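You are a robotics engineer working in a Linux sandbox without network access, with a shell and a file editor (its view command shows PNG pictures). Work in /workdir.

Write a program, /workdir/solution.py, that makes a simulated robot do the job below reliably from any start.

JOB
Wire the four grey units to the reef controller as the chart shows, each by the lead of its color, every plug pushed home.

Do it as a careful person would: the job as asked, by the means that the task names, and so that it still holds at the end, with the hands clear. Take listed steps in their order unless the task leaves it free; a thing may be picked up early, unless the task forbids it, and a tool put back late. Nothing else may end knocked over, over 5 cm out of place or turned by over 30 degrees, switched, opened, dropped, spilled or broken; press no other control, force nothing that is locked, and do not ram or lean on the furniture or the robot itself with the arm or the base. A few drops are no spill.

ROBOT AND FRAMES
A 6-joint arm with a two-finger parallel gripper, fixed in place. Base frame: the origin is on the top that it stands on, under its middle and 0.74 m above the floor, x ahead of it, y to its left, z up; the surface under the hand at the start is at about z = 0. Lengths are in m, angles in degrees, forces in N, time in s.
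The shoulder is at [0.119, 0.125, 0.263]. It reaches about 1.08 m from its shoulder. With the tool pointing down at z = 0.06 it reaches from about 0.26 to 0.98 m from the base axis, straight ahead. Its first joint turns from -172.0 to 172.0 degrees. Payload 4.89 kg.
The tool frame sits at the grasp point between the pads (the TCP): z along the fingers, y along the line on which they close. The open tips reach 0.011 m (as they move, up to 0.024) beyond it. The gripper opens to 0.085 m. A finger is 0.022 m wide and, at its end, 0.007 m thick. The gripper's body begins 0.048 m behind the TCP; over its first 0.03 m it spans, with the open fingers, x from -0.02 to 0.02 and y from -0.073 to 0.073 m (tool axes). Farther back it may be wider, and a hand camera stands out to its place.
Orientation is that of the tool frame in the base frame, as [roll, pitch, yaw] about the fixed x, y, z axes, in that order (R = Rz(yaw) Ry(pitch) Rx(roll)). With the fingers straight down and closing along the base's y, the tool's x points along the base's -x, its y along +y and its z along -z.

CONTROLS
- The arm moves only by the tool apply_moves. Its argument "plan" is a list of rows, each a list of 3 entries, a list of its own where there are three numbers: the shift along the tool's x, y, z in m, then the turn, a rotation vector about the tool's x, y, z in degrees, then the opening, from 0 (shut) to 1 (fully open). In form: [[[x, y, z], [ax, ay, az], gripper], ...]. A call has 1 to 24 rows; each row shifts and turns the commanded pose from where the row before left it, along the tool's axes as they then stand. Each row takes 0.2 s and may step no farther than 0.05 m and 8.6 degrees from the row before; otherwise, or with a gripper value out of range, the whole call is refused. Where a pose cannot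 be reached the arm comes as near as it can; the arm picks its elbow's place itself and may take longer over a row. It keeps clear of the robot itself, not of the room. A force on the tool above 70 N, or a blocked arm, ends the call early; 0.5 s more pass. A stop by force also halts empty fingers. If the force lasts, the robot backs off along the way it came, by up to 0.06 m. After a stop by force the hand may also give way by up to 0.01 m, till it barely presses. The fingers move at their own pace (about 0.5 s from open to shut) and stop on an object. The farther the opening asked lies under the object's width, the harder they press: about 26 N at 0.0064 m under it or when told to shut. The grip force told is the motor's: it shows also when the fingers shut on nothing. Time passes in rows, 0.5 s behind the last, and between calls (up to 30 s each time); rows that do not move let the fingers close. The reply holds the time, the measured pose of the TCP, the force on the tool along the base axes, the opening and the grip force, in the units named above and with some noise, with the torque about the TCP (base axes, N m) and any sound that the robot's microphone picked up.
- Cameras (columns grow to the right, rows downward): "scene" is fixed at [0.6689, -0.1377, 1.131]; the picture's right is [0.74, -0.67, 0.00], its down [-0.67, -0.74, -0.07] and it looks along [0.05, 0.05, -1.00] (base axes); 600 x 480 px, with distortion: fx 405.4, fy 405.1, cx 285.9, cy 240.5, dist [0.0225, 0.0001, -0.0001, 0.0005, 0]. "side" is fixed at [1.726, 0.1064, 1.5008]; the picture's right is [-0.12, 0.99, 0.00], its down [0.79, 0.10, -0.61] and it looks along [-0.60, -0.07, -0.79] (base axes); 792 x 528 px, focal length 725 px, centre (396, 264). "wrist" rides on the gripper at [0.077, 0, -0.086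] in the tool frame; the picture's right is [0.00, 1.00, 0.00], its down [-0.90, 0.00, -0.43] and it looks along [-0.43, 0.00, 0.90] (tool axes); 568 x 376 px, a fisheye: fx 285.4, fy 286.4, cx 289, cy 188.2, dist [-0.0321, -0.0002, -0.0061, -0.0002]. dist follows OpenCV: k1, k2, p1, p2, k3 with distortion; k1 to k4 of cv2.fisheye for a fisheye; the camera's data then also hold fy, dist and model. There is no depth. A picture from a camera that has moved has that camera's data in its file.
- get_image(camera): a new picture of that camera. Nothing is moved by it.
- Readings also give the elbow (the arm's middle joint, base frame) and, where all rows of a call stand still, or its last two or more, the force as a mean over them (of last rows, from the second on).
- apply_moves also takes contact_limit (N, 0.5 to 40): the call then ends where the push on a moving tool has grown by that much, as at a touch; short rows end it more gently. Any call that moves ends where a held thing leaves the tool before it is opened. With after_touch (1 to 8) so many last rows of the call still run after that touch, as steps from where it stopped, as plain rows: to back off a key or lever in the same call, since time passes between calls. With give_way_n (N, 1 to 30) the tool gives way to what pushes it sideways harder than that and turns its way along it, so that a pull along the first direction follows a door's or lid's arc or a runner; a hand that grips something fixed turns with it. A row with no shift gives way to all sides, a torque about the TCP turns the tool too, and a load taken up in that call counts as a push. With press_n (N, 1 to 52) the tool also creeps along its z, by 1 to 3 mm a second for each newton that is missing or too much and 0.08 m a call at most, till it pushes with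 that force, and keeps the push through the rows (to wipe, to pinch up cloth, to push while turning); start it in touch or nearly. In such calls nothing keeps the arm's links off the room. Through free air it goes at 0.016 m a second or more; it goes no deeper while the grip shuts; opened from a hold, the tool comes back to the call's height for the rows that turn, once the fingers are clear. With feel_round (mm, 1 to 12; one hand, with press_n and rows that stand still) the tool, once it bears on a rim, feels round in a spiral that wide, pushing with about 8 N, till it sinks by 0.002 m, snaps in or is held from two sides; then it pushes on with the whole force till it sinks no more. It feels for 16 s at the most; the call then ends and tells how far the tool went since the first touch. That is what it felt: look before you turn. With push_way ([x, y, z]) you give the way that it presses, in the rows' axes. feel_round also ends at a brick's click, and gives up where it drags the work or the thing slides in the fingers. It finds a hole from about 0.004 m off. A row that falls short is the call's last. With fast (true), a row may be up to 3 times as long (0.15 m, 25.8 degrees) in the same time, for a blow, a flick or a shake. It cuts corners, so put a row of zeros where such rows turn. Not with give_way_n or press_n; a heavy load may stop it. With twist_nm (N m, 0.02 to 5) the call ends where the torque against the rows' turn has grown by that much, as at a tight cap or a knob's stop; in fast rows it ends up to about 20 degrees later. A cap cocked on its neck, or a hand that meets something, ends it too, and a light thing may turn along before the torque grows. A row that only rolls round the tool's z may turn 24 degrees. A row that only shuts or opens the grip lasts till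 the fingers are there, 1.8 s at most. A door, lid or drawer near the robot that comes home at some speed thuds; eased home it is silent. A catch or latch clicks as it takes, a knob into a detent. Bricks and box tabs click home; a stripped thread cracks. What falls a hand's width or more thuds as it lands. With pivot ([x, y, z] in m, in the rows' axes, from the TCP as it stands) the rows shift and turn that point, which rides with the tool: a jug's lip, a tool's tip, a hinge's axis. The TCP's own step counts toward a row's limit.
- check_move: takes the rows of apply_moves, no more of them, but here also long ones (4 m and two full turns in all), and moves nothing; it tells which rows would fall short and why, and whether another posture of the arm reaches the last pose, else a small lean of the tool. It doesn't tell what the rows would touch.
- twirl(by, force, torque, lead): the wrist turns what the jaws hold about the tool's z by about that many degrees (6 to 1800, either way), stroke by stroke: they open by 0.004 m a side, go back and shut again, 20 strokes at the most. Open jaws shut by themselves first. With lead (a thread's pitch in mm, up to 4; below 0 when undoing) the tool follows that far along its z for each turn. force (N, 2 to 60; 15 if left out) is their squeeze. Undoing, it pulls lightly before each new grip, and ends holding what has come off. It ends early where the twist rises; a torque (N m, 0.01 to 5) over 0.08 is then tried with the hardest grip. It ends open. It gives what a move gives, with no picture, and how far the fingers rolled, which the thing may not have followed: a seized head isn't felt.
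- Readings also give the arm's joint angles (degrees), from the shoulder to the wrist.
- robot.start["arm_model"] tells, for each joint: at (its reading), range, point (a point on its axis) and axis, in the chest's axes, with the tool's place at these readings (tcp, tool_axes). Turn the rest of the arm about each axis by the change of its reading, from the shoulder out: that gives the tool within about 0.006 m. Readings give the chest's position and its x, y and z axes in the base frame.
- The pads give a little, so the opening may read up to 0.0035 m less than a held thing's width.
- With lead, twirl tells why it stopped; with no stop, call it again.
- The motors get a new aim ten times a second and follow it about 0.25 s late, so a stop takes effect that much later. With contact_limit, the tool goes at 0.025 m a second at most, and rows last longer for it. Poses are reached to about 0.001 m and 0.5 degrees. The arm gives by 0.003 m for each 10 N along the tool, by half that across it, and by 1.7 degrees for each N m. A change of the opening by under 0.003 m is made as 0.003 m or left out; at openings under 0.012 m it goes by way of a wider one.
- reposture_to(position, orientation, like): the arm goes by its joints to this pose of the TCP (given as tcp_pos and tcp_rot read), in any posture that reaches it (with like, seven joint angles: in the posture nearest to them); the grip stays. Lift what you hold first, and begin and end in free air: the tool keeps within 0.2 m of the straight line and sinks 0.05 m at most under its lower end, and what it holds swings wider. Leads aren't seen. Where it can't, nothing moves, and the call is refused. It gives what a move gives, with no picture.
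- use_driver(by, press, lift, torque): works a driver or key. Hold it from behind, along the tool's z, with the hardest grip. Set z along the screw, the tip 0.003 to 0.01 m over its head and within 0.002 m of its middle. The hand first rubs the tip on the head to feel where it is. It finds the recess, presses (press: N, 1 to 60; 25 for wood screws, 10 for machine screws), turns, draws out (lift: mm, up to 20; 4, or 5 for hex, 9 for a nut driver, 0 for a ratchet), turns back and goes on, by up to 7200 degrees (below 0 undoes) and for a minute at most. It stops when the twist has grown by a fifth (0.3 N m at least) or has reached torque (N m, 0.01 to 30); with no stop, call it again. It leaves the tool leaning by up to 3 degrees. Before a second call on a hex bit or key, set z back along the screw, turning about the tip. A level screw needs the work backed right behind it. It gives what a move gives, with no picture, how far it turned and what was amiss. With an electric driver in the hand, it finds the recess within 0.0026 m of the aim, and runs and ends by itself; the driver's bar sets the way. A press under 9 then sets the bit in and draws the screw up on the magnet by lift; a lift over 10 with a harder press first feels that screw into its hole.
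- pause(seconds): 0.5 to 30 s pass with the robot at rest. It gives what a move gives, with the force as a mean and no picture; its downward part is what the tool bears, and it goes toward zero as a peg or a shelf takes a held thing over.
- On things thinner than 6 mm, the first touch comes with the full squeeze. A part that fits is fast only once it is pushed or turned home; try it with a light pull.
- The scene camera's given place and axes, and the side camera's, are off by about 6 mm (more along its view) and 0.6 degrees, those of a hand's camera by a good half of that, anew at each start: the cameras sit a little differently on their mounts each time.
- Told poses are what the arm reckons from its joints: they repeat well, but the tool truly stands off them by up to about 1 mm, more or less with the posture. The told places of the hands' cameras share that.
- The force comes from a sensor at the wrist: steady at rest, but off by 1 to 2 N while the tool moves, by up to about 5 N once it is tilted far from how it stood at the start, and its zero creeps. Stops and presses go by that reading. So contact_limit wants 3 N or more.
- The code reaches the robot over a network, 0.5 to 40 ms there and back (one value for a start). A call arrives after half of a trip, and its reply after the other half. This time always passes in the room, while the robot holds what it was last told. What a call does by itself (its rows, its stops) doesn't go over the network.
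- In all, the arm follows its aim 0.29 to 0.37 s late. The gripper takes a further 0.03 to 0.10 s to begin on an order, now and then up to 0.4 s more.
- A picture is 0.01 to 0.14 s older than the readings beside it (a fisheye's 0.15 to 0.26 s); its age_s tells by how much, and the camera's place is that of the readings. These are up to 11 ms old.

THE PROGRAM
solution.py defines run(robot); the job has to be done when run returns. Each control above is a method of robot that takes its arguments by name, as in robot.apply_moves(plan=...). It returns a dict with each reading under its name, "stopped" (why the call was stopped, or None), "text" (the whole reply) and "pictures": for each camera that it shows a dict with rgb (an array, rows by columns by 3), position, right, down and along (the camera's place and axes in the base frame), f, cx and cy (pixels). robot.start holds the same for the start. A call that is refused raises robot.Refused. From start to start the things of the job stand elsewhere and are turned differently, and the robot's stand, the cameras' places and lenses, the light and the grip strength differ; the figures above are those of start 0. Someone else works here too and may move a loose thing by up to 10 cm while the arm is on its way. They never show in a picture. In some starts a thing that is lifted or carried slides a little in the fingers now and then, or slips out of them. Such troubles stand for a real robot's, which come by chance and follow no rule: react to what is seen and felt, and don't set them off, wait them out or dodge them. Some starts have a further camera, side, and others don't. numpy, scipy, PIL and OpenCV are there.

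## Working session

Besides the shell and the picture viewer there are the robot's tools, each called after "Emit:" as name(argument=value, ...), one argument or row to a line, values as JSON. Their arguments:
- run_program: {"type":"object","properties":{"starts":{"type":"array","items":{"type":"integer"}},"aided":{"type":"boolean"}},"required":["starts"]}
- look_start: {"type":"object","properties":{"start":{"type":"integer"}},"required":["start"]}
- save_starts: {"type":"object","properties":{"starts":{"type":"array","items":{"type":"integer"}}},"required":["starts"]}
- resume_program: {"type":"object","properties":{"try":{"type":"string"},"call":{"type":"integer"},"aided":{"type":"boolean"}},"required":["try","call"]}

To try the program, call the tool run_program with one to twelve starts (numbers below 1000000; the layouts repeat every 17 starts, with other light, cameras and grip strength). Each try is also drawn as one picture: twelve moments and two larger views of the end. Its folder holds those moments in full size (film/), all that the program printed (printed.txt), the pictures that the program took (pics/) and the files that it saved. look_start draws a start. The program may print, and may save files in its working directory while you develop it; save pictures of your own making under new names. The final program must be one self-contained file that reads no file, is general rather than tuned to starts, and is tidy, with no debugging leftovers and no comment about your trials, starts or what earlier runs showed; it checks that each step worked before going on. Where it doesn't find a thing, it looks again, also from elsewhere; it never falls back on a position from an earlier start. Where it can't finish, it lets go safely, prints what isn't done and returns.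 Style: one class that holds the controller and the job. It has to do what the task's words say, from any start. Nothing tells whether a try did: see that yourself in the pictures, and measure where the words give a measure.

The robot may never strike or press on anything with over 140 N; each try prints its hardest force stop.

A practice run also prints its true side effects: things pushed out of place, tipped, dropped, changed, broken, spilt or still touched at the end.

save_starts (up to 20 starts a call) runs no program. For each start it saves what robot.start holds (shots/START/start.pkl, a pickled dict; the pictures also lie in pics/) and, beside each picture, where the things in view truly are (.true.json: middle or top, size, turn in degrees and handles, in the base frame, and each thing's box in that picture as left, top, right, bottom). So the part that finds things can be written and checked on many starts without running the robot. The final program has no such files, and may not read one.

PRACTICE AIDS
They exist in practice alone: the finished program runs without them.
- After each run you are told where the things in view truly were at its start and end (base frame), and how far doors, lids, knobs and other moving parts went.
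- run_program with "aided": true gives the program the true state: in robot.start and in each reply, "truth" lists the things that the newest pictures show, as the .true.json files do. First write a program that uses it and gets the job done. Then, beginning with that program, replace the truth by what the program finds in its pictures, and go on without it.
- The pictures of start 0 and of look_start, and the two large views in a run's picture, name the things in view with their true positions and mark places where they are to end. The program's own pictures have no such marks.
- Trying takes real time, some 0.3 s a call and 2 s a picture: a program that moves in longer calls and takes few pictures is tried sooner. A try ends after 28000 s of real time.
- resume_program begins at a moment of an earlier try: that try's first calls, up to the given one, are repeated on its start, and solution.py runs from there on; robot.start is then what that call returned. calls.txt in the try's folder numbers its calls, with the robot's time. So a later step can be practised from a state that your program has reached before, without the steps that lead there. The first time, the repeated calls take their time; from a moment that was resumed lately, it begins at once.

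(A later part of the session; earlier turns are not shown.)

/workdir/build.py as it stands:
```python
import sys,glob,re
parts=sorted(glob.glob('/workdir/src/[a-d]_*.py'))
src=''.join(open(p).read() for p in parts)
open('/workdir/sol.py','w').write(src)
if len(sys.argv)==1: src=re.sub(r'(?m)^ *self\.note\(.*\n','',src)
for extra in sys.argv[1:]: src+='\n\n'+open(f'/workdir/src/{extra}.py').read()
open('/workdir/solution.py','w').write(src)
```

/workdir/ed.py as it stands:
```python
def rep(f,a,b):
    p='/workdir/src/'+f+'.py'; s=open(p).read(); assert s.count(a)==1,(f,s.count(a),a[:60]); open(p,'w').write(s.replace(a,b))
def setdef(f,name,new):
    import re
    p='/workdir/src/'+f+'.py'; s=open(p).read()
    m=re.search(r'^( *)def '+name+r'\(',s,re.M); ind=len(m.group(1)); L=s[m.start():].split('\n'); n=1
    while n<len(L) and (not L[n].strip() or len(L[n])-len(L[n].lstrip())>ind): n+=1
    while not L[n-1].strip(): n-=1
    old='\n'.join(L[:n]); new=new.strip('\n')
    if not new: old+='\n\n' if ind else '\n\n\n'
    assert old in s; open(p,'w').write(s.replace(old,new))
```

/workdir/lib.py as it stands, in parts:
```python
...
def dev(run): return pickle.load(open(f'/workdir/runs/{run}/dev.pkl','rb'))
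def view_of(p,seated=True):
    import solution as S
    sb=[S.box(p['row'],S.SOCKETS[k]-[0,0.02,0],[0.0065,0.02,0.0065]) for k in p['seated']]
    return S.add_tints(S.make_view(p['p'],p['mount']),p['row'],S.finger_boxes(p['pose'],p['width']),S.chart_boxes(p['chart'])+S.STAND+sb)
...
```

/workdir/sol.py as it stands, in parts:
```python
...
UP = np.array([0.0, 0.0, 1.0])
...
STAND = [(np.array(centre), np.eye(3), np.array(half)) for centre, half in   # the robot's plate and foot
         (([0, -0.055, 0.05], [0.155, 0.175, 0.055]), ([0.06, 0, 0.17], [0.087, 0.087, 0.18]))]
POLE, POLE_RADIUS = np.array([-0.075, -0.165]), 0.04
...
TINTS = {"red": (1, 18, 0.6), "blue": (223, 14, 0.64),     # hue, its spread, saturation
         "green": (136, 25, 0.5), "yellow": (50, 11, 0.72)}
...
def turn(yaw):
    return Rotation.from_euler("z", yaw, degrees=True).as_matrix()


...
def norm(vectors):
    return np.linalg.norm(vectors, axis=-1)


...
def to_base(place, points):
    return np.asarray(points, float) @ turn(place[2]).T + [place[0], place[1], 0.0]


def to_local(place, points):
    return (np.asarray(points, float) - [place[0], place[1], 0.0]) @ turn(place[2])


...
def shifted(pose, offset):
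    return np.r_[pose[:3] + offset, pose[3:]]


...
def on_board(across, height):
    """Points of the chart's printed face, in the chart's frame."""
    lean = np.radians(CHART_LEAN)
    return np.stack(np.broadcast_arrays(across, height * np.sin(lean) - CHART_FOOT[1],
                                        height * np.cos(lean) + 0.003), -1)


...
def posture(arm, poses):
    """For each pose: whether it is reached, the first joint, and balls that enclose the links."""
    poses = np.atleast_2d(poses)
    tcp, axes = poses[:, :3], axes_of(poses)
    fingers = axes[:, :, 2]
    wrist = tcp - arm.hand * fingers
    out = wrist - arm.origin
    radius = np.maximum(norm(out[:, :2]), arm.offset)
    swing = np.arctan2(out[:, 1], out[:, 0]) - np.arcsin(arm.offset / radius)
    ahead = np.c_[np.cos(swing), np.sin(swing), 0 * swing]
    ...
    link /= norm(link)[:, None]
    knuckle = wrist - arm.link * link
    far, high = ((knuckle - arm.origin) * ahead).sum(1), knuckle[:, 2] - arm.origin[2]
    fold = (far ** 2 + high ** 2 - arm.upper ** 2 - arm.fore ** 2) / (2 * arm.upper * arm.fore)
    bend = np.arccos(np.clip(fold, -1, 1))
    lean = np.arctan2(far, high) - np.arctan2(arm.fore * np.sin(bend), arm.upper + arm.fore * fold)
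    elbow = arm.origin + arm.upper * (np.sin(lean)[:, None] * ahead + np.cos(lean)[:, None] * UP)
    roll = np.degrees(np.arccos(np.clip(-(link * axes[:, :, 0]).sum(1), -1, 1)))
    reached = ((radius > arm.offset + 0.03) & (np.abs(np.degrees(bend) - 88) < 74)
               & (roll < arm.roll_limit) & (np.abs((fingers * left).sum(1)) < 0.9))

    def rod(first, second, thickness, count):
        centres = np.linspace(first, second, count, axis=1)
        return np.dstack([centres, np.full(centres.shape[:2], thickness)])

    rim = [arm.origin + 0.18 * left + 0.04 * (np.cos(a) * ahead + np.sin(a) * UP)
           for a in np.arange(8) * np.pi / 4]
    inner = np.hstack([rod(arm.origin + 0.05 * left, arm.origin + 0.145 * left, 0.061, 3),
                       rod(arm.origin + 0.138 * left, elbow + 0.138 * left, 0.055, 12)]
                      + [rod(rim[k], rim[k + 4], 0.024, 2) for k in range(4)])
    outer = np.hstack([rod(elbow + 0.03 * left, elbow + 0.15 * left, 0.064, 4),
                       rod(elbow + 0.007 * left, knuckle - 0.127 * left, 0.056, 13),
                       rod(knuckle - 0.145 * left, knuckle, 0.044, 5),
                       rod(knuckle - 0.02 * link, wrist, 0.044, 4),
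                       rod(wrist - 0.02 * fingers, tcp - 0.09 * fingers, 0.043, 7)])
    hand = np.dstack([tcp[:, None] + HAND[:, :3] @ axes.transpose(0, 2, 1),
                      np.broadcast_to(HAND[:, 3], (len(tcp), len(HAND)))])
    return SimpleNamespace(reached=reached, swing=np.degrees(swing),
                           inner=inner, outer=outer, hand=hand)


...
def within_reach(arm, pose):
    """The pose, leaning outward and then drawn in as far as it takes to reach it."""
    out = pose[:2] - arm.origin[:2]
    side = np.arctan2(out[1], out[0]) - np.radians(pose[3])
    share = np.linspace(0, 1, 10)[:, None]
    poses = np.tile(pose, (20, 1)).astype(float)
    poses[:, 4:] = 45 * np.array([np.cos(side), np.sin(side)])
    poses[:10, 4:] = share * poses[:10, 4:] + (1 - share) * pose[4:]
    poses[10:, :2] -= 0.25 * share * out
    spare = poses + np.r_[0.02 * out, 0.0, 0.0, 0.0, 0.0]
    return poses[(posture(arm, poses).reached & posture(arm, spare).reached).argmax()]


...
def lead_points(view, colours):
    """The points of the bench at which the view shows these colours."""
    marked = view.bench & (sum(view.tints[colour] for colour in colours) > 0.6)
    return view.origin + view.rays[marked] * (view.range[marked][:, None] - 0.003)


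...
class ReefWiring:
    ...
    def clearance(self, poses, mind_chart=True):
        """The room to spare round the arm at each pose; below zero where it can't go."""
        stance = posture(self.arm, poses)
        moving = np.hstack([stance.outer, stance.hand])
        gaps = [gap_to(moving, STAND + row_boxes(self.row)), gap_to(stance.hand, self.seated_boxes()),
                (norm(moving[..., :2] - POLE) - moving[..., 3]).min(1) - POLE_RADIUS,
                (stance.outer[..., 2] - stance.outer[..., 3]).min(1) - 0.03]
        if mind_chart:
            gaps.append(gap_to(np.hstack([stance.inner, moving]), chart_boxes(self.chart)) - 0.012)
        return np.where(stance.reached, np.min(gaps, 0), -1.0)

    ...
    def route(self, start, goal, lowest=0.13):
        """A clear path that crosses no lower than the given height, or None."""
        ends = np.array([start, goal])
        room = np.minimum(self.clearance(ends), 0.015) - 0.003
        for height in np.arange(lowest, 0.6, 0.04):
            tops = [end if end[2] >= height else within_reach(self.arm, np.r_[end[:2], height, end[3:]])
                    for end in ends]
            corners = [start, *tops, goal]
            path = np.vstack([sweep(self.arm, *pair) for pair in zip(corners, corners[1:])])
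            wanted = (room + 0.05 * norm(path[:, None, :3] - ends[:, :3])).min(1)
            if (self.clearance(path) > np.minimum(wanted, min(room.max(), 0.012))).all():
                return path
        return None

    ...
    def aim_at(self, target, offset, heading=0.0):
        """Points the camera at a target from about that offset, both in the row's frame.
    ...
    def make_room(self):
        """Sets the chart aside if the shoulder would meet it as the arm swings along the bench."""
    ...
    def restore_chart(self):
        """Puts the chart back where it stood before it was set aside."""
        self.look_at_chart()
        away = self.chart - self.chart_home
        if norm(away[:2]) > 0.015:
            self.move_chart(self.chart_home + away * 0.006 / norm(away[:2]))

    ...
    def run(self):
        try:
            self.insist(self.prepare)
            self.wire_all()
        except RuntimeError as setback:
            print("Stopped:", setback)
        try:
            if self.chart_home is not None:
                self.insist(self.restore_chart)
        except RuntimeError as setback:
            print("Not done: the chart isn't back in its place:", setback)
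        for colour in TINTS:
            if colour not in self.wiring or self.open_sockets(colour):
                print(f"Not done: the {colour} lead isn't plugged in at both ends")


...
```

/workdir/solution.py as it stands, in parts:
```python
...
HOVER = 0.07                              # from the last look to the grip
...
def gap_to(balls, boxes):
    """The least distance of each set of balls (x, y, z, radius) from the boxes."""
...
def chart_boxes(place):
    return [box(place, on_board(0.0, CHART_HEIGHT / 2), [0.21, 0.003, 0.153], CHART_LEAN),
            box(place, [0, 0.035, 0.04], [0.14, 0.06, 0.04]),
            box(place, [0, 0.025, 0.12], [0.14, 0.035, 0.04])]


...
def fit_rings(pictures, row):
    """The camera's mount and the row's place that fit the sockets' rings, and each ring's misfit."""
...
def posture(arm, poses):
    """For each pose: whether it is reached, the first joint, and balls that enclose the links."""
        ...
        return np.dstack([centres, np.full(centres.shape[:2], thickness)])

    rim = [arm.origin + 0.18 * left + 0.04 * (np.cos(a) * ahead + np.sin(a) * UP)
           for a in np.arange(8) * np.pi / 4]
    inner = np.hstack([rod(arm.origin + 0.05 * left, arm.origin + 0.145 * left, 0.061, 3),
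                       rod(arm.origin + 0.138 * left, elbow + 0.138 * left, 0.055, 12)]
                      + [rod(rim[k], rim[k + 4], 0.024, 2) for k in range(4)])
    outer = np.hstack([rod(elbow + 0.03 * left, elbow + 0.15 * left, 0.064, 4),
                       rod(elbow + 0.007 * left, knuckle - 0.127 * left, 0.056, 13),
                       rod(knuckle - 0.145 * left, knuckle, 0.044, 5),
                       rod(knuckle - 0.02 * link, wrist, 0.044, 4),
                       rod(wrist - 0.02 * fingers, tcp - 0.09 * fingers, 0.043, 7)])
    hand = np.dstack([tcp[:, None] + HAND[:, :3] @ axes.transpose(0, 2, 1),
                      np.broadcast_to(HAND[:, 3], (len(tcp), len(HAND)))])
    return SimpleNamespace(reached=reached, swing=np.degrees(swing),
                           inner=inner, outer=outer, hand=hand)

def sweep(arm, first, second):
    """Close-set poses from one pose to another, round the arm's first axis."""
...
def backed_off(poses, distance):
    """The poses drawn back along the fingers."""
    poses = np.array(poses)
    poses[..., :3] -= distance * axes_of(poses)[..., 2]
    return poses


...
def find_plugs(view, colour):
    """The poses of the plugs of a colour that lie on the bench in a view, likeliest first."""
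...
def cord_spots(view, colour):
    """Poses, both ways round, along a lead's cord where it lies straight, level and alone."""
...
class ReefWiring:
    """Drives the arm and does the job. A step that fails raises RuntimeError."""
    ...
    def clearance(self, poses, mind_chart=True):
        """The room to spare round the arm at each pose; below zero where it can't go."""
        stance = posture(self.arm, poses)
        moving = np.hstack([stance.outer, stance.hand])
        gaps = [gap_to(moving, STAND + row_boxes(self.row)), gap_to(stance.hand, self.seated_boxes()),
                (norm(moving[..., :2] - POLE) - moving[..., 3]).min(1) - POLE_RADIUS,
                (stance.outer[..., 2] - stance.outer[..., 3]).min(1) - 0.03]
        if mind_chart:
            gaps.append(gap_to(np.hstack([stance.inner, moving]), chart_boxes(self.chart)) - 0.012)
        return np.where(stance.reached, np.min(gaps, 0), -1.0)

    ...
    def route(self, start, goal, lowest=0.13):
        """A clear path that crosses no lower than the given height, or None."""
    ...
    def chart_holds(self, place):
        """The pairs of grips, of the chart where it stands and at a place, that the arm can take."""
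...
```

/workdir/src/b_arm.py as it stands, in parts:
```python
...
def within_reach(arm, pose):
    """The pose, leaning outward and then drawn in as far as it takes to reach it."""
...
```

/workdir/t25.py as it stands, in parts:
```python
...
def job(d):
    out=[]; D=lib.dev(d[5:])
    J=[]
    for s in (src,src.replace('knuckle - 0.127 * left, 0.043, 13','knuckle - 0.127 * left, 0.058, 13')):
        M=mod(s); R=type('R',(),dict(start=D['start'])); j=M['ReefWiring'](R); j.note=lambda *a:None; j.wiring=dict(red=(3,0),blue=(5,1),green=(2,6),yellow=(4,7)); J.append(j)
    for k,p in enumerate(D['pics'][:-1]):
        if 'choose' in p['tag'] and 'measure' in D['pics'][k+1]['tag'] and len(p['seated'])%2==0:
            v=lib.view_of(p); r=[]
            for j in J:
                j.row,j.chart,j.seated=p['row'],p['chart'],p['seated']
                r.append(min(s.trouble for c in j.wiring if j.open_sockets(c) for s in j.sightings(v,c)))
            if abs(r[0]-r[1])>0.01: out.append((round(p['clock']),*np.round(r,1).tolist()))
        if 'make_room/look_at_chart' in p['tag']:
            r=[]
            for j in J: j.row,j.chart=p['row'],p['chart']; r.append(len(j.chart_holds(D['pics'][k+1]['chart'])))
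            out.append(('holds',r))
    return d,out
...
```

```bash
cd /workdir && python - <<'EOF'
from ed import *
rep('b_arm','knuckle - 0.127 * left, 0.056, 13','knuckle - 0.127 * left, 0.043, 13')
rep('d_1move','''            gaps.append(gap_to(np.hstack([stance.inner, moving]), chart_boxes(self.chart)) - 0.012)
''','''            gaps += [gap_to(balls, chart_boxes(self.chart)) - margin for balls, margin in
                     ((stance.inner, 0.012), (stance.outer, 0.025), (stance.hand, 0.012))]
''')
EOF
python build.py dev full; sed -i "s/src.replace(.*'))/src.replace('outer, 0.025','outer, 0.012'))/" t25.py; OMP_NUM_THREADS=1 python t25.py; awk '$2>43 && $2<52' runs/021_start20418/calls.txt | tr '\n' ';'; cat > t26.py <<'EOF'
from solution import *
import lib
D=lib.dev('021_start20418'); j=ReefWiring(type('R',(),dict(start=D['start'])))
k=[i for i,p in enumerate(D['pics']) if 'make_room/look' in p['tag']][0]; p=D['pics'][k]; j.row=p['row']; j.chart=np.array([0.3407,0.0844,42.4914])
H=j.chart_holds(np.array([0.4673,0.2124,42.4914])); print(p['pose'],j.clearance(p['pose']),posture(j.arm,p['pose']).swing)
for g in backed_off(H[:,0],HOVER):
    print(g,j.clearance(g),posture(j.arm,g).swing,j.route(p['pose'],g) is not None)
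    print((j.clearance(sweep(j.arm,p['pose'],g))*1000).round().astype(int))
EOF
python t26.py
```

```text
runs/021_start1003 [('holds', [8, 8])]
runs/021_start102345 [('holds', [9, 9])]
runs/021_start20418 [('holds', [4, 4]), ('holds', [4, 4]), (270, 0.9, 0.9)]
runs/021_start3334 [('holds', [10, 10])]
runs/021_start45019 [('holds', [4, 4])]
runs/021_start555555 [('holds', [7, 7])]
runs/021_start56784 [(279, 2.8, 2.7), (418, 1.7, 1.6)]
runs/021_start6128 [(291, 0.7, 0.2)]
runs/021_start70021 []
runs/021_start777001 [('holds', [3, 3])]
runs/021_start810 [('holds', [4, 4])]
runs/021_start91236 [('holds', [3, 3])]
15 44.2 s apply_moves;16 44.2 s get_image;17 48.7 s apply_moves;[  0.5074  -0.0976   0.2449 132.4448  54.7004   0.1734] [0.0079] [-35.0039]
[  0.278    0.1384   0.3124  42.4914   8.     -30.    ] [0.0134] [25.9817] False
[ 8  8  7  7  7  7  6  6  6  6  5  5  5  5  5  5  5  5  5  6  7  8  9 11 13 11  7  2 -2 -3 -1  3  8 14 13]
[  0.278    0.1384   0.3124 222.4914  -8.      30.    ] [0.0134] [25.9817] False
[ 8  9 11 13 14 16 17 19 21 22 24 25 27 28 30 31 33 34 35 37 38 31 23 17 14 11  8  2 -2 -3 -1  3  8 13 13]
[  0.3001   0.1573   0.3107 222.4914  16.      30.    ] [0.0152] [31.7293] False
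[ 8  9 11 13 14 16 17 19 20 22 24 25 27 28 30 31 33 34 35 37 38 37 28 20 14 11  9  4 -1 -4 -2  1  7 12 15]
[  0.308    0.1622   0.3078 222.4914  24.      30.    ] [0.015] [31.7793] False
[ 8  9 11 13 14 16 17 19 20 22 23 25 27 28 29 31 32 34 35 37 38 39 30 22 14  9  7  4 -1 -5 -5 -1  4  9 15]
```

```bash
cd /workdir && cat >> t26.py <<'EOF'
g=backed_off(H[1,0],HOVER)
def parts(poses):
    st=posture(j.arm,poses); moving=np.hstack([st.outer,st.hand])
    return dict(stand=gap_to(moving,STAND),pole=(norm(moving[...,:2]-POLE)-moving[...,3]).min(1)-POLE_RADIUS,**{k:gap_to(getattr(st,k),chart_boxes(j.chart)) for k in ('inner','outer','hand')},swing=st.swing/1000)
for z in (0,0.1):
    print(z)
    for k,v in parts(sweep(j.arm,shifted(p['pose'],z*UP),shifted(g,z*UP))[-14:]).items(): print(k,(v*1000).round().astype(int))
EOF
python t26.py | tail -14
```

```text
0
stand [162 150 138 127 116 105  94  83  72  62  53  43  34  26]
pole [96 87 78 69 60 52 45 39 35 29 25 20 17 13]
inner [51 53 54 55 56 57 58 59 60 61 62 62 63 63]
outer [ 80  75  71  69  68  69  71  74  78  82  86  91  96 100]
hand [43 35 29 26 23 20 14 10  9 11 15 20 25 31]
swing [ 5  7  9 11 13 15 17 18 20 21 23 24 25 26]
0.1
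stand [207 198 189 180 171 163 155 148 141 135 129 123 119 114]
pole [86 77 70 62 55 49 44 39 34 30 24 20 17 13]
inner [51 53 54 55 56 57 58 59 60 61 62 62 63 63]
outer [170 168 167 167 168 169 171 173 176 179 182 185 189 192]
hand [115 112 109 107 106 106 106 107 108 110 113 115 119 122]
swing [ 5  7  9 11 13 15 17 18 20 21 23 24 25 26]
```

```bash
cd /workdir && cat >> t26.py <<'EOF'
print('---')
ends=np.array([p['pose'],g])
for height in (0.33,0.37):
    tops=[within_reach(j.arm,np.r_[e[:2],height,e[3:]]) for e in ends]; c=[ends[0],*tops,ends[1]]; print(tops)
    path=np.vstack([sweep(j.arm,*q) for q in zip(c,c[1:])]); print((j.clearance(path)*1000).round().astype(int))
EOF
python t26.py | sed -n '/---/,$p'
```

```text
---
[array([  0.5074,  -0.0976,   0.33  , 132.4448,  54.7004,   0.1734]), array([  0.278 ,   0.1384,   0.33  , 222.4914,  -8.    ,  30.    ])]
[ 8  8  8  8  8  8  8  8  8  8  8 10 11 13 14 16 18 19 21 22 24 26 27 29 30 32 33 35 36 38 39 40 41 43 38 33 29 26 24 24 25 20 18 13 13 13 13]
[array([  0.5074,  -0.0976,   0.37  , 132.4448,  54.7004,   0.1734]), array([  0.278 ,   0.1384,   0.37  , 222.4914,  -8.    ,  30.    ])]
[ 8  8  8  8  8  8  8  8  8  8  8  8  8  8  8 10 11 13 14 16 18 19 21 22 24 26 27 29 30 32 33 35 36 38 39 40 41 43 44 45 45 41 34 30 25 21 17 13 13 13 13 13 13 13 13]
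```

```bash
cd /workdir && cat > e5.py <<'EOF'
from ed import *
rep('b_arm','''    reached = ((radius > arm.offset + 0.03) & (np.abs(np.degrees(bend) - 88) < 74)
               & (roll < arm.roll_limit) & (np.abs((fingers * left).sum(1)) < 0.9))
''','''    spare = np.min([300 * (radius - arm.offset - 0.03), 74 - np.abs(np.degrees(bend) - 88),
                    arm.roll_limit - roll, 130 * (0.9 - np.abs((fingers * left).sum(1)))], 0)
''')
rep('b_arm','"""For each pose: whether it is reached, the first joint, and balls that enclose the links."""',
 '"""For each pose: the degrees left to the nearest limit, the first joint, and balls round the links."""')
rep('b_arm','''SimpleNamespace(reached=reached, swing=np.degrees(swing),
                           inner=inner, outer=outer, hand=hand)''','SimpleNamespace(spare=spare, swing=np.degrees(swing), inner=inner, outer=outer, hand=hand)')
rep('b_arm','''    spare = poses + np.r_[0.02 * out, 0.0, 0.0, 0.0, 0.0]
    return poses[(posture(arm, poses).reached & posture(arm, spare).reached).argmax()]''','''    farther = poses + np.r_[0.02 * out, 0.0, 0.0, 0.0, 0.0]
    return poses[(np.minimum(posture(arm, poses).spare, posture(arm, farther).spare) > 0).argmax()]''')
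rep('d_1move','''.min(1) - 0.03]
''','''.min(1) - 0.03, 0.02 * stance.spare]
''')
rep('d_1move','np.where(stance.reached, np.min(gaps, 0), -1.0)','np.min(gaps, 0)')
rep('d_1move','''        for height in np.arange(lowest, 0.6, 0.04):
''','''        for enough, height in product((min(room.max(), 0.012), 0.002), np.arange(lowest, 0.6, 0.04)):
''')
rep('d_1move','np.minimum(wanted, min(room.max(), 0.012))','np.minimum(wanted, enough)')
rep('d_3job','''        for colour in TINTS:
            if colour not in self.wiring''','''        if self.row is not None:
            with suppress(RuntimeError):
                self.aim_at([0, 0, 0], [0, -0.1, 0.42])
        for colour in TINTS:
            if colour not in self.wiring''')
EOF
python e5.py; python build.py dev full; grep -n reached sol.py; cat > t27.py <<'EOF'
from sol import *
import sol,lib,glob
from multiprocessing import Pool
sol.lead_points=lambda v,c:v
class Fake(ReefWiring):
    def note(s,*a): pass
    def follow(s,path,*a,**k): s.pose=path[-1]+s.rng.normal(0,1,6)*[5e-4,5e-4,5e-4,.2,.2,.2]; s.worst=min(s.worst,s.clearance(path,bool(s.opening)).min())
    def glide(s,g,*a,**k): s.pose=g; return True
    def feasible(s,p): return True
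    def set_opening(s,o): s.opening=o; return 0.003
    def view(s): return s.leads
    def noise(s,k): return s.rng.normal(0,k,3)*[.002,.002,.5]
    def look_at_chart(s,aside=0):
        about=s.chart[2]-s.row[2]
        s.aim_at(to_local(s.row,to_base(s.chart,on_board(0.0,0.11))),turn(about)@[aside,-0.22,0.26],about)
        s.chart=(s.true if s.chart_home is None else s.chart)+s.noise(1)
def job(d):
    import solution
    D=lib.dev(d[5:]); P=D['pics']; k=[i for i,p in enumerate(P) if 'make_room/look' in p['tag']]
    if not k: return d,None
    l=[l for l in open(d+'/log.txt') if 'move_chart:' in l][0]; true=np.array(l.split('[')[1].split(']')[0].split(),float)
    leads=np.vstack([solution.lead_points(lib.view_of(p),TINTS) for p in P[:k[0]] if p['tag'].endswith('make_room')])
    out=[]
    for seed in range(12):
        j=Fake(type('R',(),dict(start=D['start']))); j.rng=np.random.default_rng(seed); j.true=true+j.noise(1); j.leads=leads; j.worst=1
        j.row=D['row']+j.noise(1.5); j.chart=j.true+j.noise(2); j.pose=P[2]['pose']
        try:
            st='room'; j.make_room(); j.aim_at([0.17,-0.02,0.042],[0,-0.02,0.2]); st='back'
            if j.chart_home is not None: j.restore_chart()
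            j.aim_at([0,0,0],[0,-0.1,0.42]); out.append(round(j.worst*1000))
        except RuntimeError as e: out.append(st+':'+str(e)[:22])
    return d,out
for r in Pool(8).map(job,sorted(glob.glob('runs/021_*'))): print(*r)
EOF
time OMP_NUM_THREADS=1 python t27.py
```

```text
runs/021_start1003 [20, 20, 20, 18, 16, 19, 20, 18, 15, 16, 20, 16]
runs/021_start102345 [6, 0, 0, -3, -4, 0, 5, 0, -6, -1, 2, 6]
runs/021_start20418 [3, 2, 3, 5, 0, 3, 0, 0, 1, 1, 3, 3]
runs/021_start3334 [15, 18, 16, 14, 14, 16, 12, 16, 16, 16, 19, 10]
runs/021_start45019 [2, 4, 4, 2, 4, 4, 17, 4, 4, 4, 4, 4]
runs/021_start555555 [20, 15, 18, 20, 20, 15, 20, 16, 14, 20, 14, 15]
runs/021_start56784 None
runs/021_start6128 None
runs/021_start70021 None
runs/021_start777001 [3, 13, 3, 3, 13, 3, 17, 13, 3, 16, 14, 3]
runs/021_start810 [13, 17, 14, 13, 16, 13, 19, 16, 4, 19, 15, 13]
runs/021_start91236 [19, 19, 17, 19, 19, 17, 14, 19, 17, 16, 17, 17]
real	2m55.004s
user	5m15.197s
sys	0m4.805s
```

```bash
cd /workdir && python build.py && grep -n -E "note|in_hand|truth|open\(" solution.py; awk 'length>118' solution.py; wc -l solution.py; python -m pyflakes solution.py 2>&1 | head; python - <<'EOF'
from solution import *
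import solution,lib,re
src=open('solution.py').read()
for n in re.findall(r'def (\w+)',src)+re.findall(r'(?m)^([A-Z_]+) =',src):
    if len(re.findall(r'\b'+n+r'\b',src))<2: print('unused',n)
D=lib.dev('021_start810'); p=D['pics'][12]; p['p']['rgb']=p['p']['rgb']*0+120
v=lib.view_of(p); print(cord_spots(v,'red'),find_plugs(v,'red'),fit_rings([p['p']],p['row'])[2],fit_rings([],p['row'])[2])
EOF
sed -n '/def lay_out/,/def lay_down/p;/the job$/,$p' solution.py
```

```text
1323 solution.py
python3.13: No module named pyflakes
unused __init__
[] [] [] []
    def lay_out(self, sighting):
        """Lays a lead that is held by its cord along the front of the row, so that a plug lies free."""
        x = self.landing(sighting.colour)
        side = np.sign(x)
        ends = np.array([self.hand_at(x - 0.06 * side, -0.1, 0.03, -about * side) for about in (80, 55)])
        if len(self.open_sockets(sighting.colour)) == 2:
            end, back = ends[np.argmax(self.clearance(ends) > 0)], -side * turn(self.row[2])[:, 0]
            self.bring_lead(sighting.rest, shifted(end, 0.12 * back + (CARRY_HEIGHT - 0.05) * UP),
                            [shifted(end, 0.1 * back + 0.2 * UP), shifted(end, 0.06 * UP)])
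        self.travel(ends, lowest=0.12, contact_limit=6)
        self.let_go()

    def lay_down(self):
    # ------------------------------------------------------------ the job

    def insist(self, step):
        """Runs a step, up to three times if it fails."""
        for _ in range(2):
            with suppress(RuntimeError):
                return step()
        return step()

    def prepare(self):
        self.find_bench()
        self.make_room()
        self.read_chart(self.locate_sockets())

    def wire_one_plug(self):
        """Seats the loose plug of a lead that is half done, or else the first plug of another."""
        sighting = self.choose_plug([colour for colour in self.wiring if len(self.open_sockets(colour)) == 1]
                                    or [colour for colour in self.wiring if self.open_sockets(colour)])
        if sighting.trouble >= HOPELESS:
            if self.pinch_cord(sighting):
                self.lay_out(sighting)
            elif sighting.plug is not None:
                self.draw_aside(sighting.plug)
            return
        colour, sockets = sighting.colour, self.open_sockets(sighting.colour)
        self.misses.append(sighting.plug[:3])
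        self.pick(colour, *self.measure_plug(colour, sighting.plug), 2 * BODY[1])
        if len(sockets) == 2:
            self.last_seen[colour] = self.landing(colour), -0.08
            curl = np.sign((sighting.rest - self.pose[:3]) @ axes_of(self.pose)[:, 1])
            x = self.landing(colour) - 0.015 * curl
            self.bring_lead(sighting.rest, self.hand_at(x, -0.012, CARRY_HEIGHT),
                            [self.hand_at(x, -0.025, 0.22), self.hand_at(SOCKETS[sockets[0], 0], -0.05, 0.09)])
        else:
            self.follow(line(self.pose, backed_off(self.pose, HOVER)), contact_limit=8)
        self.plug_in(sockets[0])

    def wire_all(self):
        """Seats plug after plug; all are looked over at the end, and whenever one was heard to pop."""
        inspected = 0
        for _ in range(36):
            try:
                if len(self.seated) == len(SOCKETS) or self.heard("pop", inspected):
                    inspected = len(self.sounds)
                    self.inspect()
                    if len(self.seated) == len(SOCKETS):
                        return
                self.wire_one_plug()
            except RuntimeError as setback:
                print("Trying again:", setback)
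                self.lay_down()

    def run(self):
        try:
            self.insist(self.prepare)
            self.wire_all()
        except RuntimeError as setback:
            print("Stopped:", setback)
        try:
            if self.chart_home is not None:
                self.insist(self.restore_chart)
        except RuntimeError as setback:
            print("Not done: the chart isn't back in its place:", setback)
        if self.row is not None:
            with suppress(RuntimeError):
                self.aim_at([0, 0, 0], [0, -0.1, 0.42])
        for colour in TINTS:
            if colour not in self.wiring or self.open_sockets(colour):
                print(f"Not done: the {colour} lead isn't plugged in at both ends")


def run(robot):
    ReefWiring(robot).run()
```

```bash
cd /workdir && python - <<'EOF'
from ed import *
rep('d_3job','''        if self.row is not None:
            with suppress(RuntimeError):
                self.aim_at([0, 0, 0], [0, -0.1, 0.42])
''','''        self.stand_clear()
''')
rep('d_3job','''    def run(self):
''','''    def stand_clear(self):
        if self.row is not None:
            with suppress(RuntimeError):
                self.aim_at([0, 0, 0], [0, -0.1, 0.42])

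    def run(self):
''')
EOF
python build.py && python -c "import solution" && cp solution.py final_v1.py && md5sum solution.py
```

```text
eb9b4ebad16bf50b7012de46a711356a  solution.py
```

Emit:
run_program(
  starts=[30,170013,340004,510001,68006,85007,119009,850010,13608,680005,1703,255016],
)

```text
start 30: the program ran to its end; ended at 582 s after 338 calls; force stops 0; side effects: none; picture: runs/023_start30/film.png
truly, at the start (base frame, m): red control lead middle [0.28, -0.245, 0.003]; red plug middle [0.181, -0.139, 0.007], turned 15.0 degrees; red plug middle [0.316, -0.104, 0.007], turned 12.0 degrees; blue control lead middle [0.771, 0.223, 0.003]; blue plug middle [0.7, 0.311, 0.007], turned 25.0 degrees; blue plug middle [0.748, 0.334, 0.007], turned 25.0 degrees; green control lead middle [0.349, -0.292, 0.004]; green plug middle [0.261, -0.226, 0.007], turned 38.0 degrees; green plug middle [0.301, -0.192, 0.007], turned 38.0 degrees; yellow control lead middle [0.806, 0.137, 0.003]; yellow plug middle [0.665, 0.207, 0.007], turned 21.0 degrees; yellow plug middle [0.796, 0.257, 0.007], turned 21.0 degrees; wiring chart middle [0.372, 0.206, 0.133], turned 48.0 degrees
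truly, at the end (base frame, m): red control lead middle [0.587, -0.238, 0.018]; red plug middle [0.428, -0.227, 0.042], turned 45.0 degrees; red plug middle [0.567, -0.087, 0.042], turned 45.0 degrees; blue control lead middle [0.623, -0.167, 0.02]; blue plug middle [0.485, -0.17, 0.042], turned 45.0 degrees; blue plug middle [0.626, -0.028, 0.042], turned 45.0 degrees; green control lead middle [0.677, -0.114, 0.022]; green plug middle [0.539, -0.119, 0.042], turned 46.0 degrees; green plug middle [0.681, 0.024, 0.043], turned 45.0 degrees; yellow control lead middle [0.765, -0.053, 0.018]; yellow plug middle [0.598, -0.06, 0.042], turned 45.0 degrees; yellow plug middle [0.738, 0.079, 0.042], turned 45.0 degrees

start 170013: the program ran to its end; ended at 572 s after 338 calls; force stops 0; side effects: none; picture: runs/023_start170013/film.png
truly, at the start (base frame, m): red control lead middle [0.28, -0.245, 0.003]; red plug middle [0.181, -0.139, 0.007], turned 15.0 degrees; red plug middle [0.316, -0.104, 0.007], turned 12.0 degrees; blue control lead middle [0.771, 0.223, 0.003]; blue plug middle [0.7, 0.31, 0.007], turned 25.0 degrees; blue plug middle [0.748, 0.334, 0.007], turned 25.0 degrees; green control lead middle [0.349, -0.292, 0.004]; green plug middle [0.261, -0.226, 0.007], turned 38.0 degrees; green plug middle [0.301, -0.192, 0.007], turned 38.0 degrees; yellow control lead middle [0.806, 0.137, 0.003]; yellow plug middle [0.665, 0.206, 0.007], turned 21.0 degrees; yellow plug middle [0.796, 0.257, 0.007], turned 21.0 degrees; wiring chart middle [0.372, 0.206, 0.133], turned 48.0 degrees
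truly, at the end (base frame, m): red control lead middle [0.575, -0.249, 0.023]; red plug middle [0.567, -0.088, 0.042], turned 45.0 degrees; red plug middle [0.427, -0.227, 0.042], turned -135.0 degrees; blue control lead middle [0.622, -0.167, 0.02]; blue plug middle [0.484, -0.17, 0.042], turned 45.0 degrees; blue plug middle [0.626, -0.028, 0.042], turned 45.0 degrees; green control lead middle [0.677, -0.115, 0.022]; green plug middle [0.539, -0.119, 0.042], turned 45.0 degrees; green plug middle [0.681, 0.023, 0.042], turned 45.0 degrees; yellow control lead middle [0.765, -0.053, 0.019]; yellow plug middle [0.598, -0.059, 0.042], turned 45.0 degrees; yellow plug middle [0.738, 0.079, 0.042], turned 45.0 degrees

start 340004: the program ran to its end; ended at 524 s after 306 calls; force stops 0; side effects: none; picture: runs/023_start340004/film.png
truly, at the start (base frame, m): red control lead middle [0.423, -0.738, 0.003]; red plug middle [0.286, -0.783, 0.007], turned 79.0 degrees; red plug middle [0.312, -0.645, 0.007], turned 79.0 degrees; blue control lead middle [0.327, 0.018, 0.003]; blue plug middle [0.241, -0.056, 0.007], turned 117.0 degrees; blue plug middle [0.217, -0.008, 0.007], turned 117.0 degrees; green control lead middle [0.299, -0.663, 0.003]; green plug middle [0.211, -0.646, 0.007], turned 92.0 degrees; green plug middle [0.209, -0.592, 0.007], turned 92.0 degrees; yellow control lead middle [0.558, 0.091, 0.003]; yellow plug middle [0.472, -0.024, 0.007], turned 114.0 degrees; yellow plug middle [0.416, 0.105, 0.007], turned 114.0 degrees; wiring chart middle [0.206, -0.334, 0.133], turned 78.0 degrees
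truly, at the end (base frame, m): red control lead middle [0.583, -0.454, 0.017]; red plug middle [0.463, -0.558, 0.042], turned 90.0 degrees; red plug middle [0.462, -0.361, 0.042], turned 90.0 degrees; blue control lead middle [0.559, -0.377, 0.021]; blue plug middle [0.463, -0.478, 0.042], turned 90.0 degrees; blue plug middle [0.463, -0.277, 0.042], turned 90.0 degrees; green control lead middle [0.554, -0.316, 0.026]; green plug middle [0.465, -0.403, 0.041], turned 91.0 degrees; green plug middle [0.465, -0.202, 0.043], turned 90.0 degrees; yellow control lead middle [0.582, -0.224, 0.016]; yellow plug middle [0.464, -0.319, 0.042], turned 90.0 degrees; yellow plug middle [0.465, -0.122, 0.042], turned 90.0 degrees; wiring chart middle [0.206, -0.334, 0.133], turned 78.0 degrees

start 510001: the program ran to its end; ended at 582 s after 346 calls; force stops 0; side effects: none; picture: runs/023_start510001/film.png
truly, at the start (base frame, m): red control lead middle [0.261, -0.325, 0.004]; red plug middle [0.134, -0.256, 0.007], turned 31.0 degrees; red plug middle [0.253, -0.183, 0.007], turned 31.0 degrees; blue control lead middle [0.739, 0.282, 0.003]; blue plug middle [0.648, 0.349, 0.007], turned 39.0 degrees; blue plug middle [0.69, 0.384, 0.007], turned 39.0 degrees; green control lead middle [0.363, -0.341, 0.003]; green plug middle [0.26, -0.301, 0.007], turned 55.0 degrees; green plug middle [0.291, -0.257, 0.007], turned 55.0 degrees; yellow control lead middle [0.827, 0.168, 0.003]; yellow plug middle [0.706, 0.244, 0.007], turned 28.0 degrees; yellow plug middle [0.829, 0.311, 0.007], turned 28.0 degrees; wiring chart middle [0.346, 0.081, 0.133], turned 42.0 degrees
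truly, at the end (base frame, m): red control lead middle [0.584, -0.237, 0.017]; red plug middle [0.428, -0.227, 0.042], turned 45.0 degrees; red plug middle [0.567, -0.087, 0.042], turned 45.0 degrees; blue control lead middle [0.623, -0.167, 0.021]; blue plug middle [0.484, -0.17, 0.042], turned 45.0 degrees; blue plug middle [0.626, -0.028, 0.042], turned 45.0 degrees; green control lead middle [0.676, -0.114, 0.023]; green plug middle [0.539, -0.118, 0.041], turned 46.0 degrees; green plug middle [0.68, 0.024, 0.042], turned 45.0 degrees; yellow control lead middle [0.748, -0.076, 0.016]; yellow plug middle [0.598, -0.059, 0.042], turned 45.0 degrees; yellow plug middle [0.737, 0.08, 0.042], turned 45.0 degrees; wiring chart middle [0.347, 0.084, 0.133], turned 42.0 degrees

start 68006: the program ran to its end; ended at 509 s after 302 calls; force stops 0; side effects: none; picture: runs/023_start68006/film.png
truly, at the start (base frame, m): red control lead middle [0.922, -0.164, 0.003]; red plug middle [0.84, -0.283, 0.007], turned 116.0 degrees; red plug middle [0.778, -0.158, 0.007], turned 116.0 degrees; blue control lead middle [0.315, 0.346, 0.003]; blue plug middle [0.254, 0.251, 0.007], turned 134.0 degrees; blue plug middle [0.217, 0.29, 0.007], turned 134.0 degrees; green control lead middle [0.837, -0.242, 0.003]; green plug middle [0.752, -0.315, 0.007], turned 114.0 degrees; green plug middle [0.73, -0.266, 0.007], turned 114.0 degrees; yellow control lead middle [0.342, 0.326, 0.003]; yellow plug middle [0.26, 0.205, 0.007], turned 114.0 degrees; yellow plug middle [0.205, 0.333, 0.007], turned 113.0 degrees
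truly, at the end (base frame, m): red control lead middle [0.732, 0.091, 0.017]; red plug middle [0.722, -0.067, 0.042], turned 135.0 degrees; red plug middle [0.582, 0.071, 0.042], turned 135.0 degrees; blue control lead middle [0.662, 0.128, 0.02]; blue plug middle [0.665, -0.011, 0.042], turned 135.0 degrees; blue plug middle [0.523, 0.131, 0.042], turned 134.0 degrees; green control lead middle [0.608, 0.182, 0.023]; green plug middle [0.613, 0.043, 0.042], turned 135.0 degrees; green plug middle [0.472, 0.186, 0.042], turned 135.0 degrees; yellow control lead middle [0.565, 0.258, 0.017]; yellow plug middle [0.554, 0.103, 0.042], turned 135.0 degrees; yellow plug middle [0.415, 0.242, 0.042], turned 135.0 degrees

start 85007: the program ran to its end; ended at 494 s after 303 calls; force stops 0; side effects: none; picture: runs/023_start85007/film.png
truly, at the start (base frame, m): red control lead middle [0.539, -0.769, 0.003]; red plug middle [0.414, -0.842, 0.007], turned 91.0 degrees; red plug middle [0.41, -0.703, 0.007], turned 91.0 degrees; blue control lead middle [0.449, 0.009, 0.003]; blue plug middle [0.336, 0.02, 0.007], turned 71.0 degrees; blue plug middle [0.354, 0.071, 0.007], turned 71.0 degrees; green control lead middle [0.313, -0.712, 0.003]; green plug middle [0.206, -0.684, 0.007], turned 61.0 degrees; green plug middle [0.232, -0.636, 0.007], turned 61.0 degrees; yellow control lead middle [0.572, 0.021, 0.003]; yellow plug middle [0.443, -0.041, 0.007], turned 87.0 degrees; yellow plug middle [0.452, 0.098, 0.007], turned 87.0 degrees
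truly, at the end (base frame, m): red control lead middle [0.583, -0.452, 0.017]; red plug middle [0.464, -0.558, 0.042], turned 90.0 degrees; red plug middle [0.463, -0.361, 0.042], turned 90.0 degrees; blue control lead middle [0.559, -0.377, 0.02]; blue plug middle [0.464, -0.478, 0.042], turned 91.0 degrees; blue plug middle [0.462, -0.277, 0.042], turned 90.0 degrees; green control lead middle [0.56, -0.302, 0.029]; green plug middle [0.465, -0.403, 0.042], turned 90.0 degrees; green plug middle [0.465, -0.202, 0.042], turned 90.0 degrees; yellow control lead middle [0.583, -0.211, 0.021]; yellow plug middle [0.465, -0.122, 0.041], turned -90.0 degrees; yellow plug middle [0.465, -0.319, 0.042], turned 90.0 degrees; wiring chart middle [0.179, -0.375, 0.133], turned 97.0 degrees

start 119009: the program ran to its end; ended at 509 s after 304 calls; force stops 0; side effects: none; picture: runs/023_start119009/film.png
truly, at the start (base frame, m): red control lead middle [0.42, -0.34, 0.003]; red plug middle [0.276, -0.322, 0.007], turned 54.0 degrees; red plug middle [0.358, -0.209, 0.007], turned 54.0 degrees; blue control lead middle [0.845, 0.262, 0.003]; blue plug middle [0.752, 0.327, 0.007], turned 43.0 degrees; blue plug middle [0.794, 0.363, 0.007], turned 44.0 degrees; green control lead middle [0.288, -0.293, 0.003]; green plug middle [0.199, -0.22, 0.007], turned 16.0 degrees; green plug middle [0.25, -0.205, 0.007], turned 16.0 degrees; yellow control lead middle [0.877, 0.208, 0.003]; yellow plug middle [0.742, 0.274, 0.007], turned 32.0 degrees; yellow plug middle [0.869, 0.344, 0.007], turned 41.0 degrees; wiring chart middle [0.456, 0.258, 0.133], turned 34.0 degrees
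truly, at the end (base frame, m): red control lead middle [0.613, -0.212, 0.025]; red plug middle [0.603, -0.053, 0.042], turned 45.0 degrees; red plug middle [0.463, -0.191, 0.042], turned -135.0 degrees; blue control lead middle [0.658, -0.132, 0.021]; blue plug middle [0.519, -0.135, 0.042], turned 45.0 degrees; blue plug middle [0.661, 0.008, 0.042], turned 45.0 degrees; green control lead middle [0.704, -0.072, 0.031]; green plug middle [0.716, 0.059, 0.042], turned -71.0 degrees; green plug middle [0.574, -0.083, 0.042], turned 45.0 degrees; yellow control lead middle [0.782, -0.041, 0.016]; yellow plug middle [0.633, -0.024, 0.042], turned 45.0 degrees; yellow plug middle [0.773, 0.115, 0.042], turned 45.0 degrees

start 850010: the program ran to its end; ended at 526 s after 306 calls; force stops 0; side effects: none; picture: runs/023_start850010/film.png
truly, at the start (base frame, m): red control lead middle [0.459, -0.744, 0.004]; red plug middle [0.321, -0.788, 0.007], turned 79.0 degrees; red plug middle [0.349, -0.65, 0.007], turned 77.0 degrees; blue control lead middle [0.497, -0.001, 0.004]; blue plug middle [0.387, 0.025, 0.007], turned 62.0 degrees; blue plug middle [0.412, 0.074, 0.007], turned 63.0 degrees; green control lead middle [0.392, -0.69, 0.003]; green plug middle [0.293, -0.74, 0.007], turned 103.0 degrees; green plug middle [0.281, -0.687, 0.007], turned 103.0 degrees; yellow control lead middle [0.429, 0.027, 0.003]; yellow plug middle [0.294, -0.02, 0.007], turned 80.0 degrees; yellow plug middle [0.318, 0.118, 0.007], turned 80.0 degrees
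truly, at the end (base frame, m): red control lead middle [0.582, -0.453, 0.017]; red plug middle [0.462, -0.558, 0.042], turned 90.0 degrees; red plug middle [0.463, -0.361, 0.042], turned 90.0 degrees; blue control lead middle [0.559, -0.377, 0.02]; blue plug middle [0.463, -0.478, 0.042], turned 90.0 degrees; blue plug middle [0.462, -0.277, 0.042], turned 90.0 degrees; green control lead middle [0.559, -0.302, 0.023]; green plug middle [0.465, -0.403, 0.042], turned 91.0 degrees; green plug middle [0.464, -0.202, 0.042], turned 90.0 degrees; yellow control lead middle [0.582, -0.222, 0.019]; yellow plug middle [0.466, -0.122, 0.042], turned -90.0 degrees; yellow plug middle [0.464, -0.319, 0.042], turned -90.0 degrees

start 13608: the program ran to its end; ended at 586 s after 335 calls; force stops 0; side effects: none; picture: runs/023_start13608/film.png
truly, at the start (base frame, m): red control lead middle [0.89, 0.508, 0.003]; red plug middle [0.967, 0.386, 0.007], turned -176.0 degrees; red plug middle [0.828, 0.377, 0.007], turned -176.0 degrees; blue control lead middle [0.131, 0.278, 0.003]; blue plug middle [0.218, 0.206, 0.007], turned -143.0 degrees; blue plug middle [0.175, 0.174, 0.007], turned -143.0 degrees; green control lead middle [0.844, 0.267, 0.003]; green plug middle [0.924, 0.191, 0.007], turned -148.0 degrees; green plug middle [0.879, 0.162, 0.007], turned -148.0 degrees; yellow control lead middle [0.146, 0.541, 0.003]; yellow plug middle [0.225, 0.421, 0.007], turned -176.0 degrees; yellow plug middle [0.085, 0.412, 0.007], turned -176.0 degrees
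truly, at the end (base frame, m): red control lead middle [0.667, 0.582, 0.022]; red plug middle [0.561, 0.462, 0.042], turned 180.0 degrees; red plug middle [0.758, 0.462, 0.042], turned 0.0 degrees; blue control lead middle [0.577, 0.54, 0.022]; blue plug middle [0.478, 0.462, 0.042], turned 179.0 degrees; blue plug middle [0.678, 0.462, 0.042], turned -179.0 degrees; green control lead middle [0.502, 0.56, 0.021]; green plug middle [0.603, 0.465, 0.041], turned -178.0 degrees; green plug middle [0.402, 0.465, 0.042], turned 180.0 degrees; yellow control lead middle [0.418, 0.582, 0.015]; yellow plug middle [0.519, 0.465, 0.042], turned -180.0 degrees; yellow plug middle [0.322, 0.465, 0.041], turned 180.0 degrees
Trying again: the fingers lean toward the housing, so the plug needs a new grip

start 680005: the program ran to its end; ended at 678 s after 413 calls; force stops 0; side effects: none; picture: runs/023_start680005/film.png
truly, at the start (base frame, m): red control lead middle [0.423, -0.249, 0.003]; red plug middle [0.278, -0.254, 0.007], turned 63.0 degrees; red plug middle [0.342, -0.129, 0.007], turned 63.0 degrees; blue control lead middle [0.836, 0.348, 0.003]; blue plug middle [0.722, 0.347, 0.007], turned 77.0 degrees; blue plug middle [0.735, 0.4, 0.007], turned 77.0 degrees; green control lead middle [0.316, -0.116, 0.003]; green plug middle [0.268, -0.066, 0.007], turned 75.0 degrees; green plug middle [0.282, -0.014, 0.007], turned 75.0 degrees; yellow control lead middle [0.93, 0.269, 0.003]; yellow plug middle [0.789, 0.29, 0.007], turned 52.0 degrees; yellow plug middle [0.875, 0.401, 0.007], turned 52.0 degrees; wiring chart middle [0.375, 0.256, 0.133], turned 40.0 degrees
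truly, at the end (base frame, m): red control lead middle [0.653, -0.172, 0.017]; red plug middle [0.498, -0.156, 0.042], turned 45.0 degrees; red plug middle [0.638, -0.017, 0.042], turned 45.0 degrees; blue control lead middle [0.692, -0.092, 0.021]; blue plug middle [0.555, -0.099, 0.042], turned 46.0 degrees; blue plug middle [0.697, 0.042, 0.042], turned 45.0 degrees; green control lead middle [0.733, -0.05, 0.026]; green plug middle [0.61, -0.048, 0.042], turned 46.0 degrees; green plug middle [0.752, 0.094, 0.043], turned 45.0 degrees; yellow control lead middle [0.816, -0.007, 0.017]; yellow plug middle [0.669, 0.011, 0.042], turned 45.0 degrees; yellow plug middle [0.808, 0.151, 0.042], turned 45.0 degrees
Trying again: a move was stopped: stopped in row 3: the held thing left the tool; the commanded pose is now the measured one
Trying again: a move was stopped: stopped in row 2: the held thing left the tool; the commanded pose is now the measured one
Trying again: the green lead wasn't gripped
Trying again: a move was stopped: stopped in row 4: the force on the tool changed by as much as was asked; the commanded pose now lies on the row's line, as far along as the tool got

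start 1703: the program ran to its end; ended at 587 s after 338 calls; force stops 0; side effects: none; picture: runs/023_start1703/film.png
truly, at the start (base frame, m): red control lead middle [0.328, -0.302, 0.003]; red plug middle [0.183, -0.281, 0.007], turned 52.0 degrees; red plug middle [0.27, -0.171, 0.007], turned 53.0 degrees; blue control lead middle [0.883, 0.214, 0.005]; blue plug middle [0.764, 0.225, 0.007], turned 76.0 degrees; blue plug middle [0.792, 0.268, 0.007], turned 80.0 degrees; green control lead middle [0.287, -0.199, 0.004]; green plug middle [0.191, -0.148, 0.007], turned 49.0 degrees; green plug middle [0.222, -0.109, 0.007], turned 47.0 degrees; yellow control lead middle [0.804, 0.247, 0.003]; yellow plug middle [0.662, 0.261, 0.007], turned 55.0 degrees; yellow plug middle [0.742, 0.375, 0.007], turned 55.0 degrees; wiring chart middle [0.338, 0.28, 0.133], turned 62.0 degrees
truly, at the end (base frame, m): red control lead middle [0.54, -0.212, 0.021]; red plug middle [0.532, -0.052, 0.042], turned 45.0 degrees; red plug middle [0.392, -0.191, 0.042], turned -135.0 degrees; blue control lead middle [0.587, -0.132, 0.019]; blue plug middle [0.449, -0.135, 0.042], turned 45.0 degrees; blue plug middle [0.591, 0.007, 0.042], turned 45.0 degrees; green control lead middle [0.64, -0.079, 0.022]; green plug middle [0.504, -0.084, 0.042], turned 134.0 degrees; green plug middle [0.645, 0.059, 0.041], turned 45.0 degrees; yellow control lead middle [0.712, -0.041, 0.016]; yellow plug middle [0.563, -0.024, 0.042], turned 45.0 degrees; yellow plug middle [0.702, 0.115, 0.042], turned 45.0 degrees

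start 255016: the program ran to its end; ended at 593 s after 341 calls; force stops 0; side effects: none; picture: runs/023_start255016/film.png
truly, at the start (base frame, m): red control lead middle [0.389, -0.393, 0.003]; red plug middle [0.25, -0.35, 0.007], turned 45.0 degrees; red plug middle [0.352, -0.253, 0.007], turned 44.0 degrees; blue control lead middle [0.755, 0.323, 0.003]; blue plug middle [0.648, 0.359, 0.007], turned 58.0 degrees; blue plug middle [0.677, 0.405, 0.007], turned 58.0 degrees; green control lead middle [0.259, -0.368, 0.003]; green plug middle [0.22, -0.265, 0.007], turned 7.0 degrees; green plug middle [0.273, -0.258, 0.007], turned 7.0 degrees; yellow control lead middle [0.89, 0.148, 0.003]; yellow plug middle [0.753, 0.189, 0.007], turned 44.0 degrees; yellow plug middle [0.854, 0.286, 0.007], turned 44.0 degrees; wiring chart middle [0.368, 0.138, 0.133], turned 55.0 degrees
truly, at the end (base frame, m): red control lead middle [0.575, -0.248, 0.021]; red plug middle [0.566, -0.087, 0.042], turned 45.0 degrees; red plug middle [0.427, -0.226, 0.042], turned -135.0 degrees; blue control lead middle [0.623, -0.167, 0.02]; blue plug middle [0.485, -0.17, 0.042], turned 45.0 degrees; blue plug middle [0.626, -0.028, 0.042], turned 45.0 degrees; green control lead middle [0.677, -0.115, 0.029]; green plug middle [0.539, -0.118, 0.041], turned 45.0 degrees; green plug middle [0.681, 0.024, 0.043], turned 45.0 degrees; yellow control lead middle [0.757, -0.067, 0.02]; yellow plug middle [0.737, 0.08, 0.042], turned -135.0 degrees; yellow plug middle [0.598, -0.06, 0.041], turned 45.0 degrees
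```

```bash
cd /workdir && ls runs/023_start680005 runs/023_start680005/pics | tr '\n' ' ' | cut -c1-300; echo; grep -v -E "apply_moves$|check_move$|get_image$" runs/023_start680005/calls.txt | cut -c1-160; grep get_image runs/023_start680005/calls.txt | awk '{printf "%d:%s@%s ",NR,$1,$2}'; ls runs/023_start680005/pics/*wrist.png | wc -l; ls runs/023_start680005/pics/*wrist.png | tail -2
```

```text
runs/023_start680005: calls.txt film film.png pics printed.txt solution.py  runs/023_start680005/pics: 000_scene.json 000_scene.png 000_side.json 000_side.png 000_wrist.json 000_wrist.png 004_wrist.json 004_wrist.png 006_wrist.json 006_wrist.png 009_wrist.json 009_wrist.png 015_wrist.json 015_wrist.

1:3@5.3 2:5@9.4 3:7@13.5 4:11@36.6 5:14@42.7 6:27@69.5 7:30@73.8 8:33@76.3 9:36@78.9 10:39@84.6 11:43@95.7 12:47@104.3 13:50@112.1 14:53@115.6 15:56@119.1 16:87@173.4 17:90@176.8 18:93@179.1 19:117@219.7 20:120@222.4 21:123@225.5 22:152@276.2 23:155@280.0 24:158@283.4 25:180@322.3 26:183@327.7 27:186@331.5 28:189@334.1 29:220@386.1 30:223@389.1 31:226@391.5 32:250@430.4 33:253@433.4 34:256@435.9 35:284@486.0 36:287@488.8 37:290@491.3 38:304@514.3 39:307@517.1 40:310@519.5 41:324@539.5 42:327@542.2 43:330@544.6 44:341@558.8 45:344@561.6 46:347@564.1 47:361@587.3 48:364@590.5 49:367@593.1 50:389@637.0 51:392@639.8 52:395@642.7 53:398@646.1 54:411@673.0 55
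runs/023_start680005/pics/444_wrist.png
runs/023_start680005/pics/458_wrist.png
```

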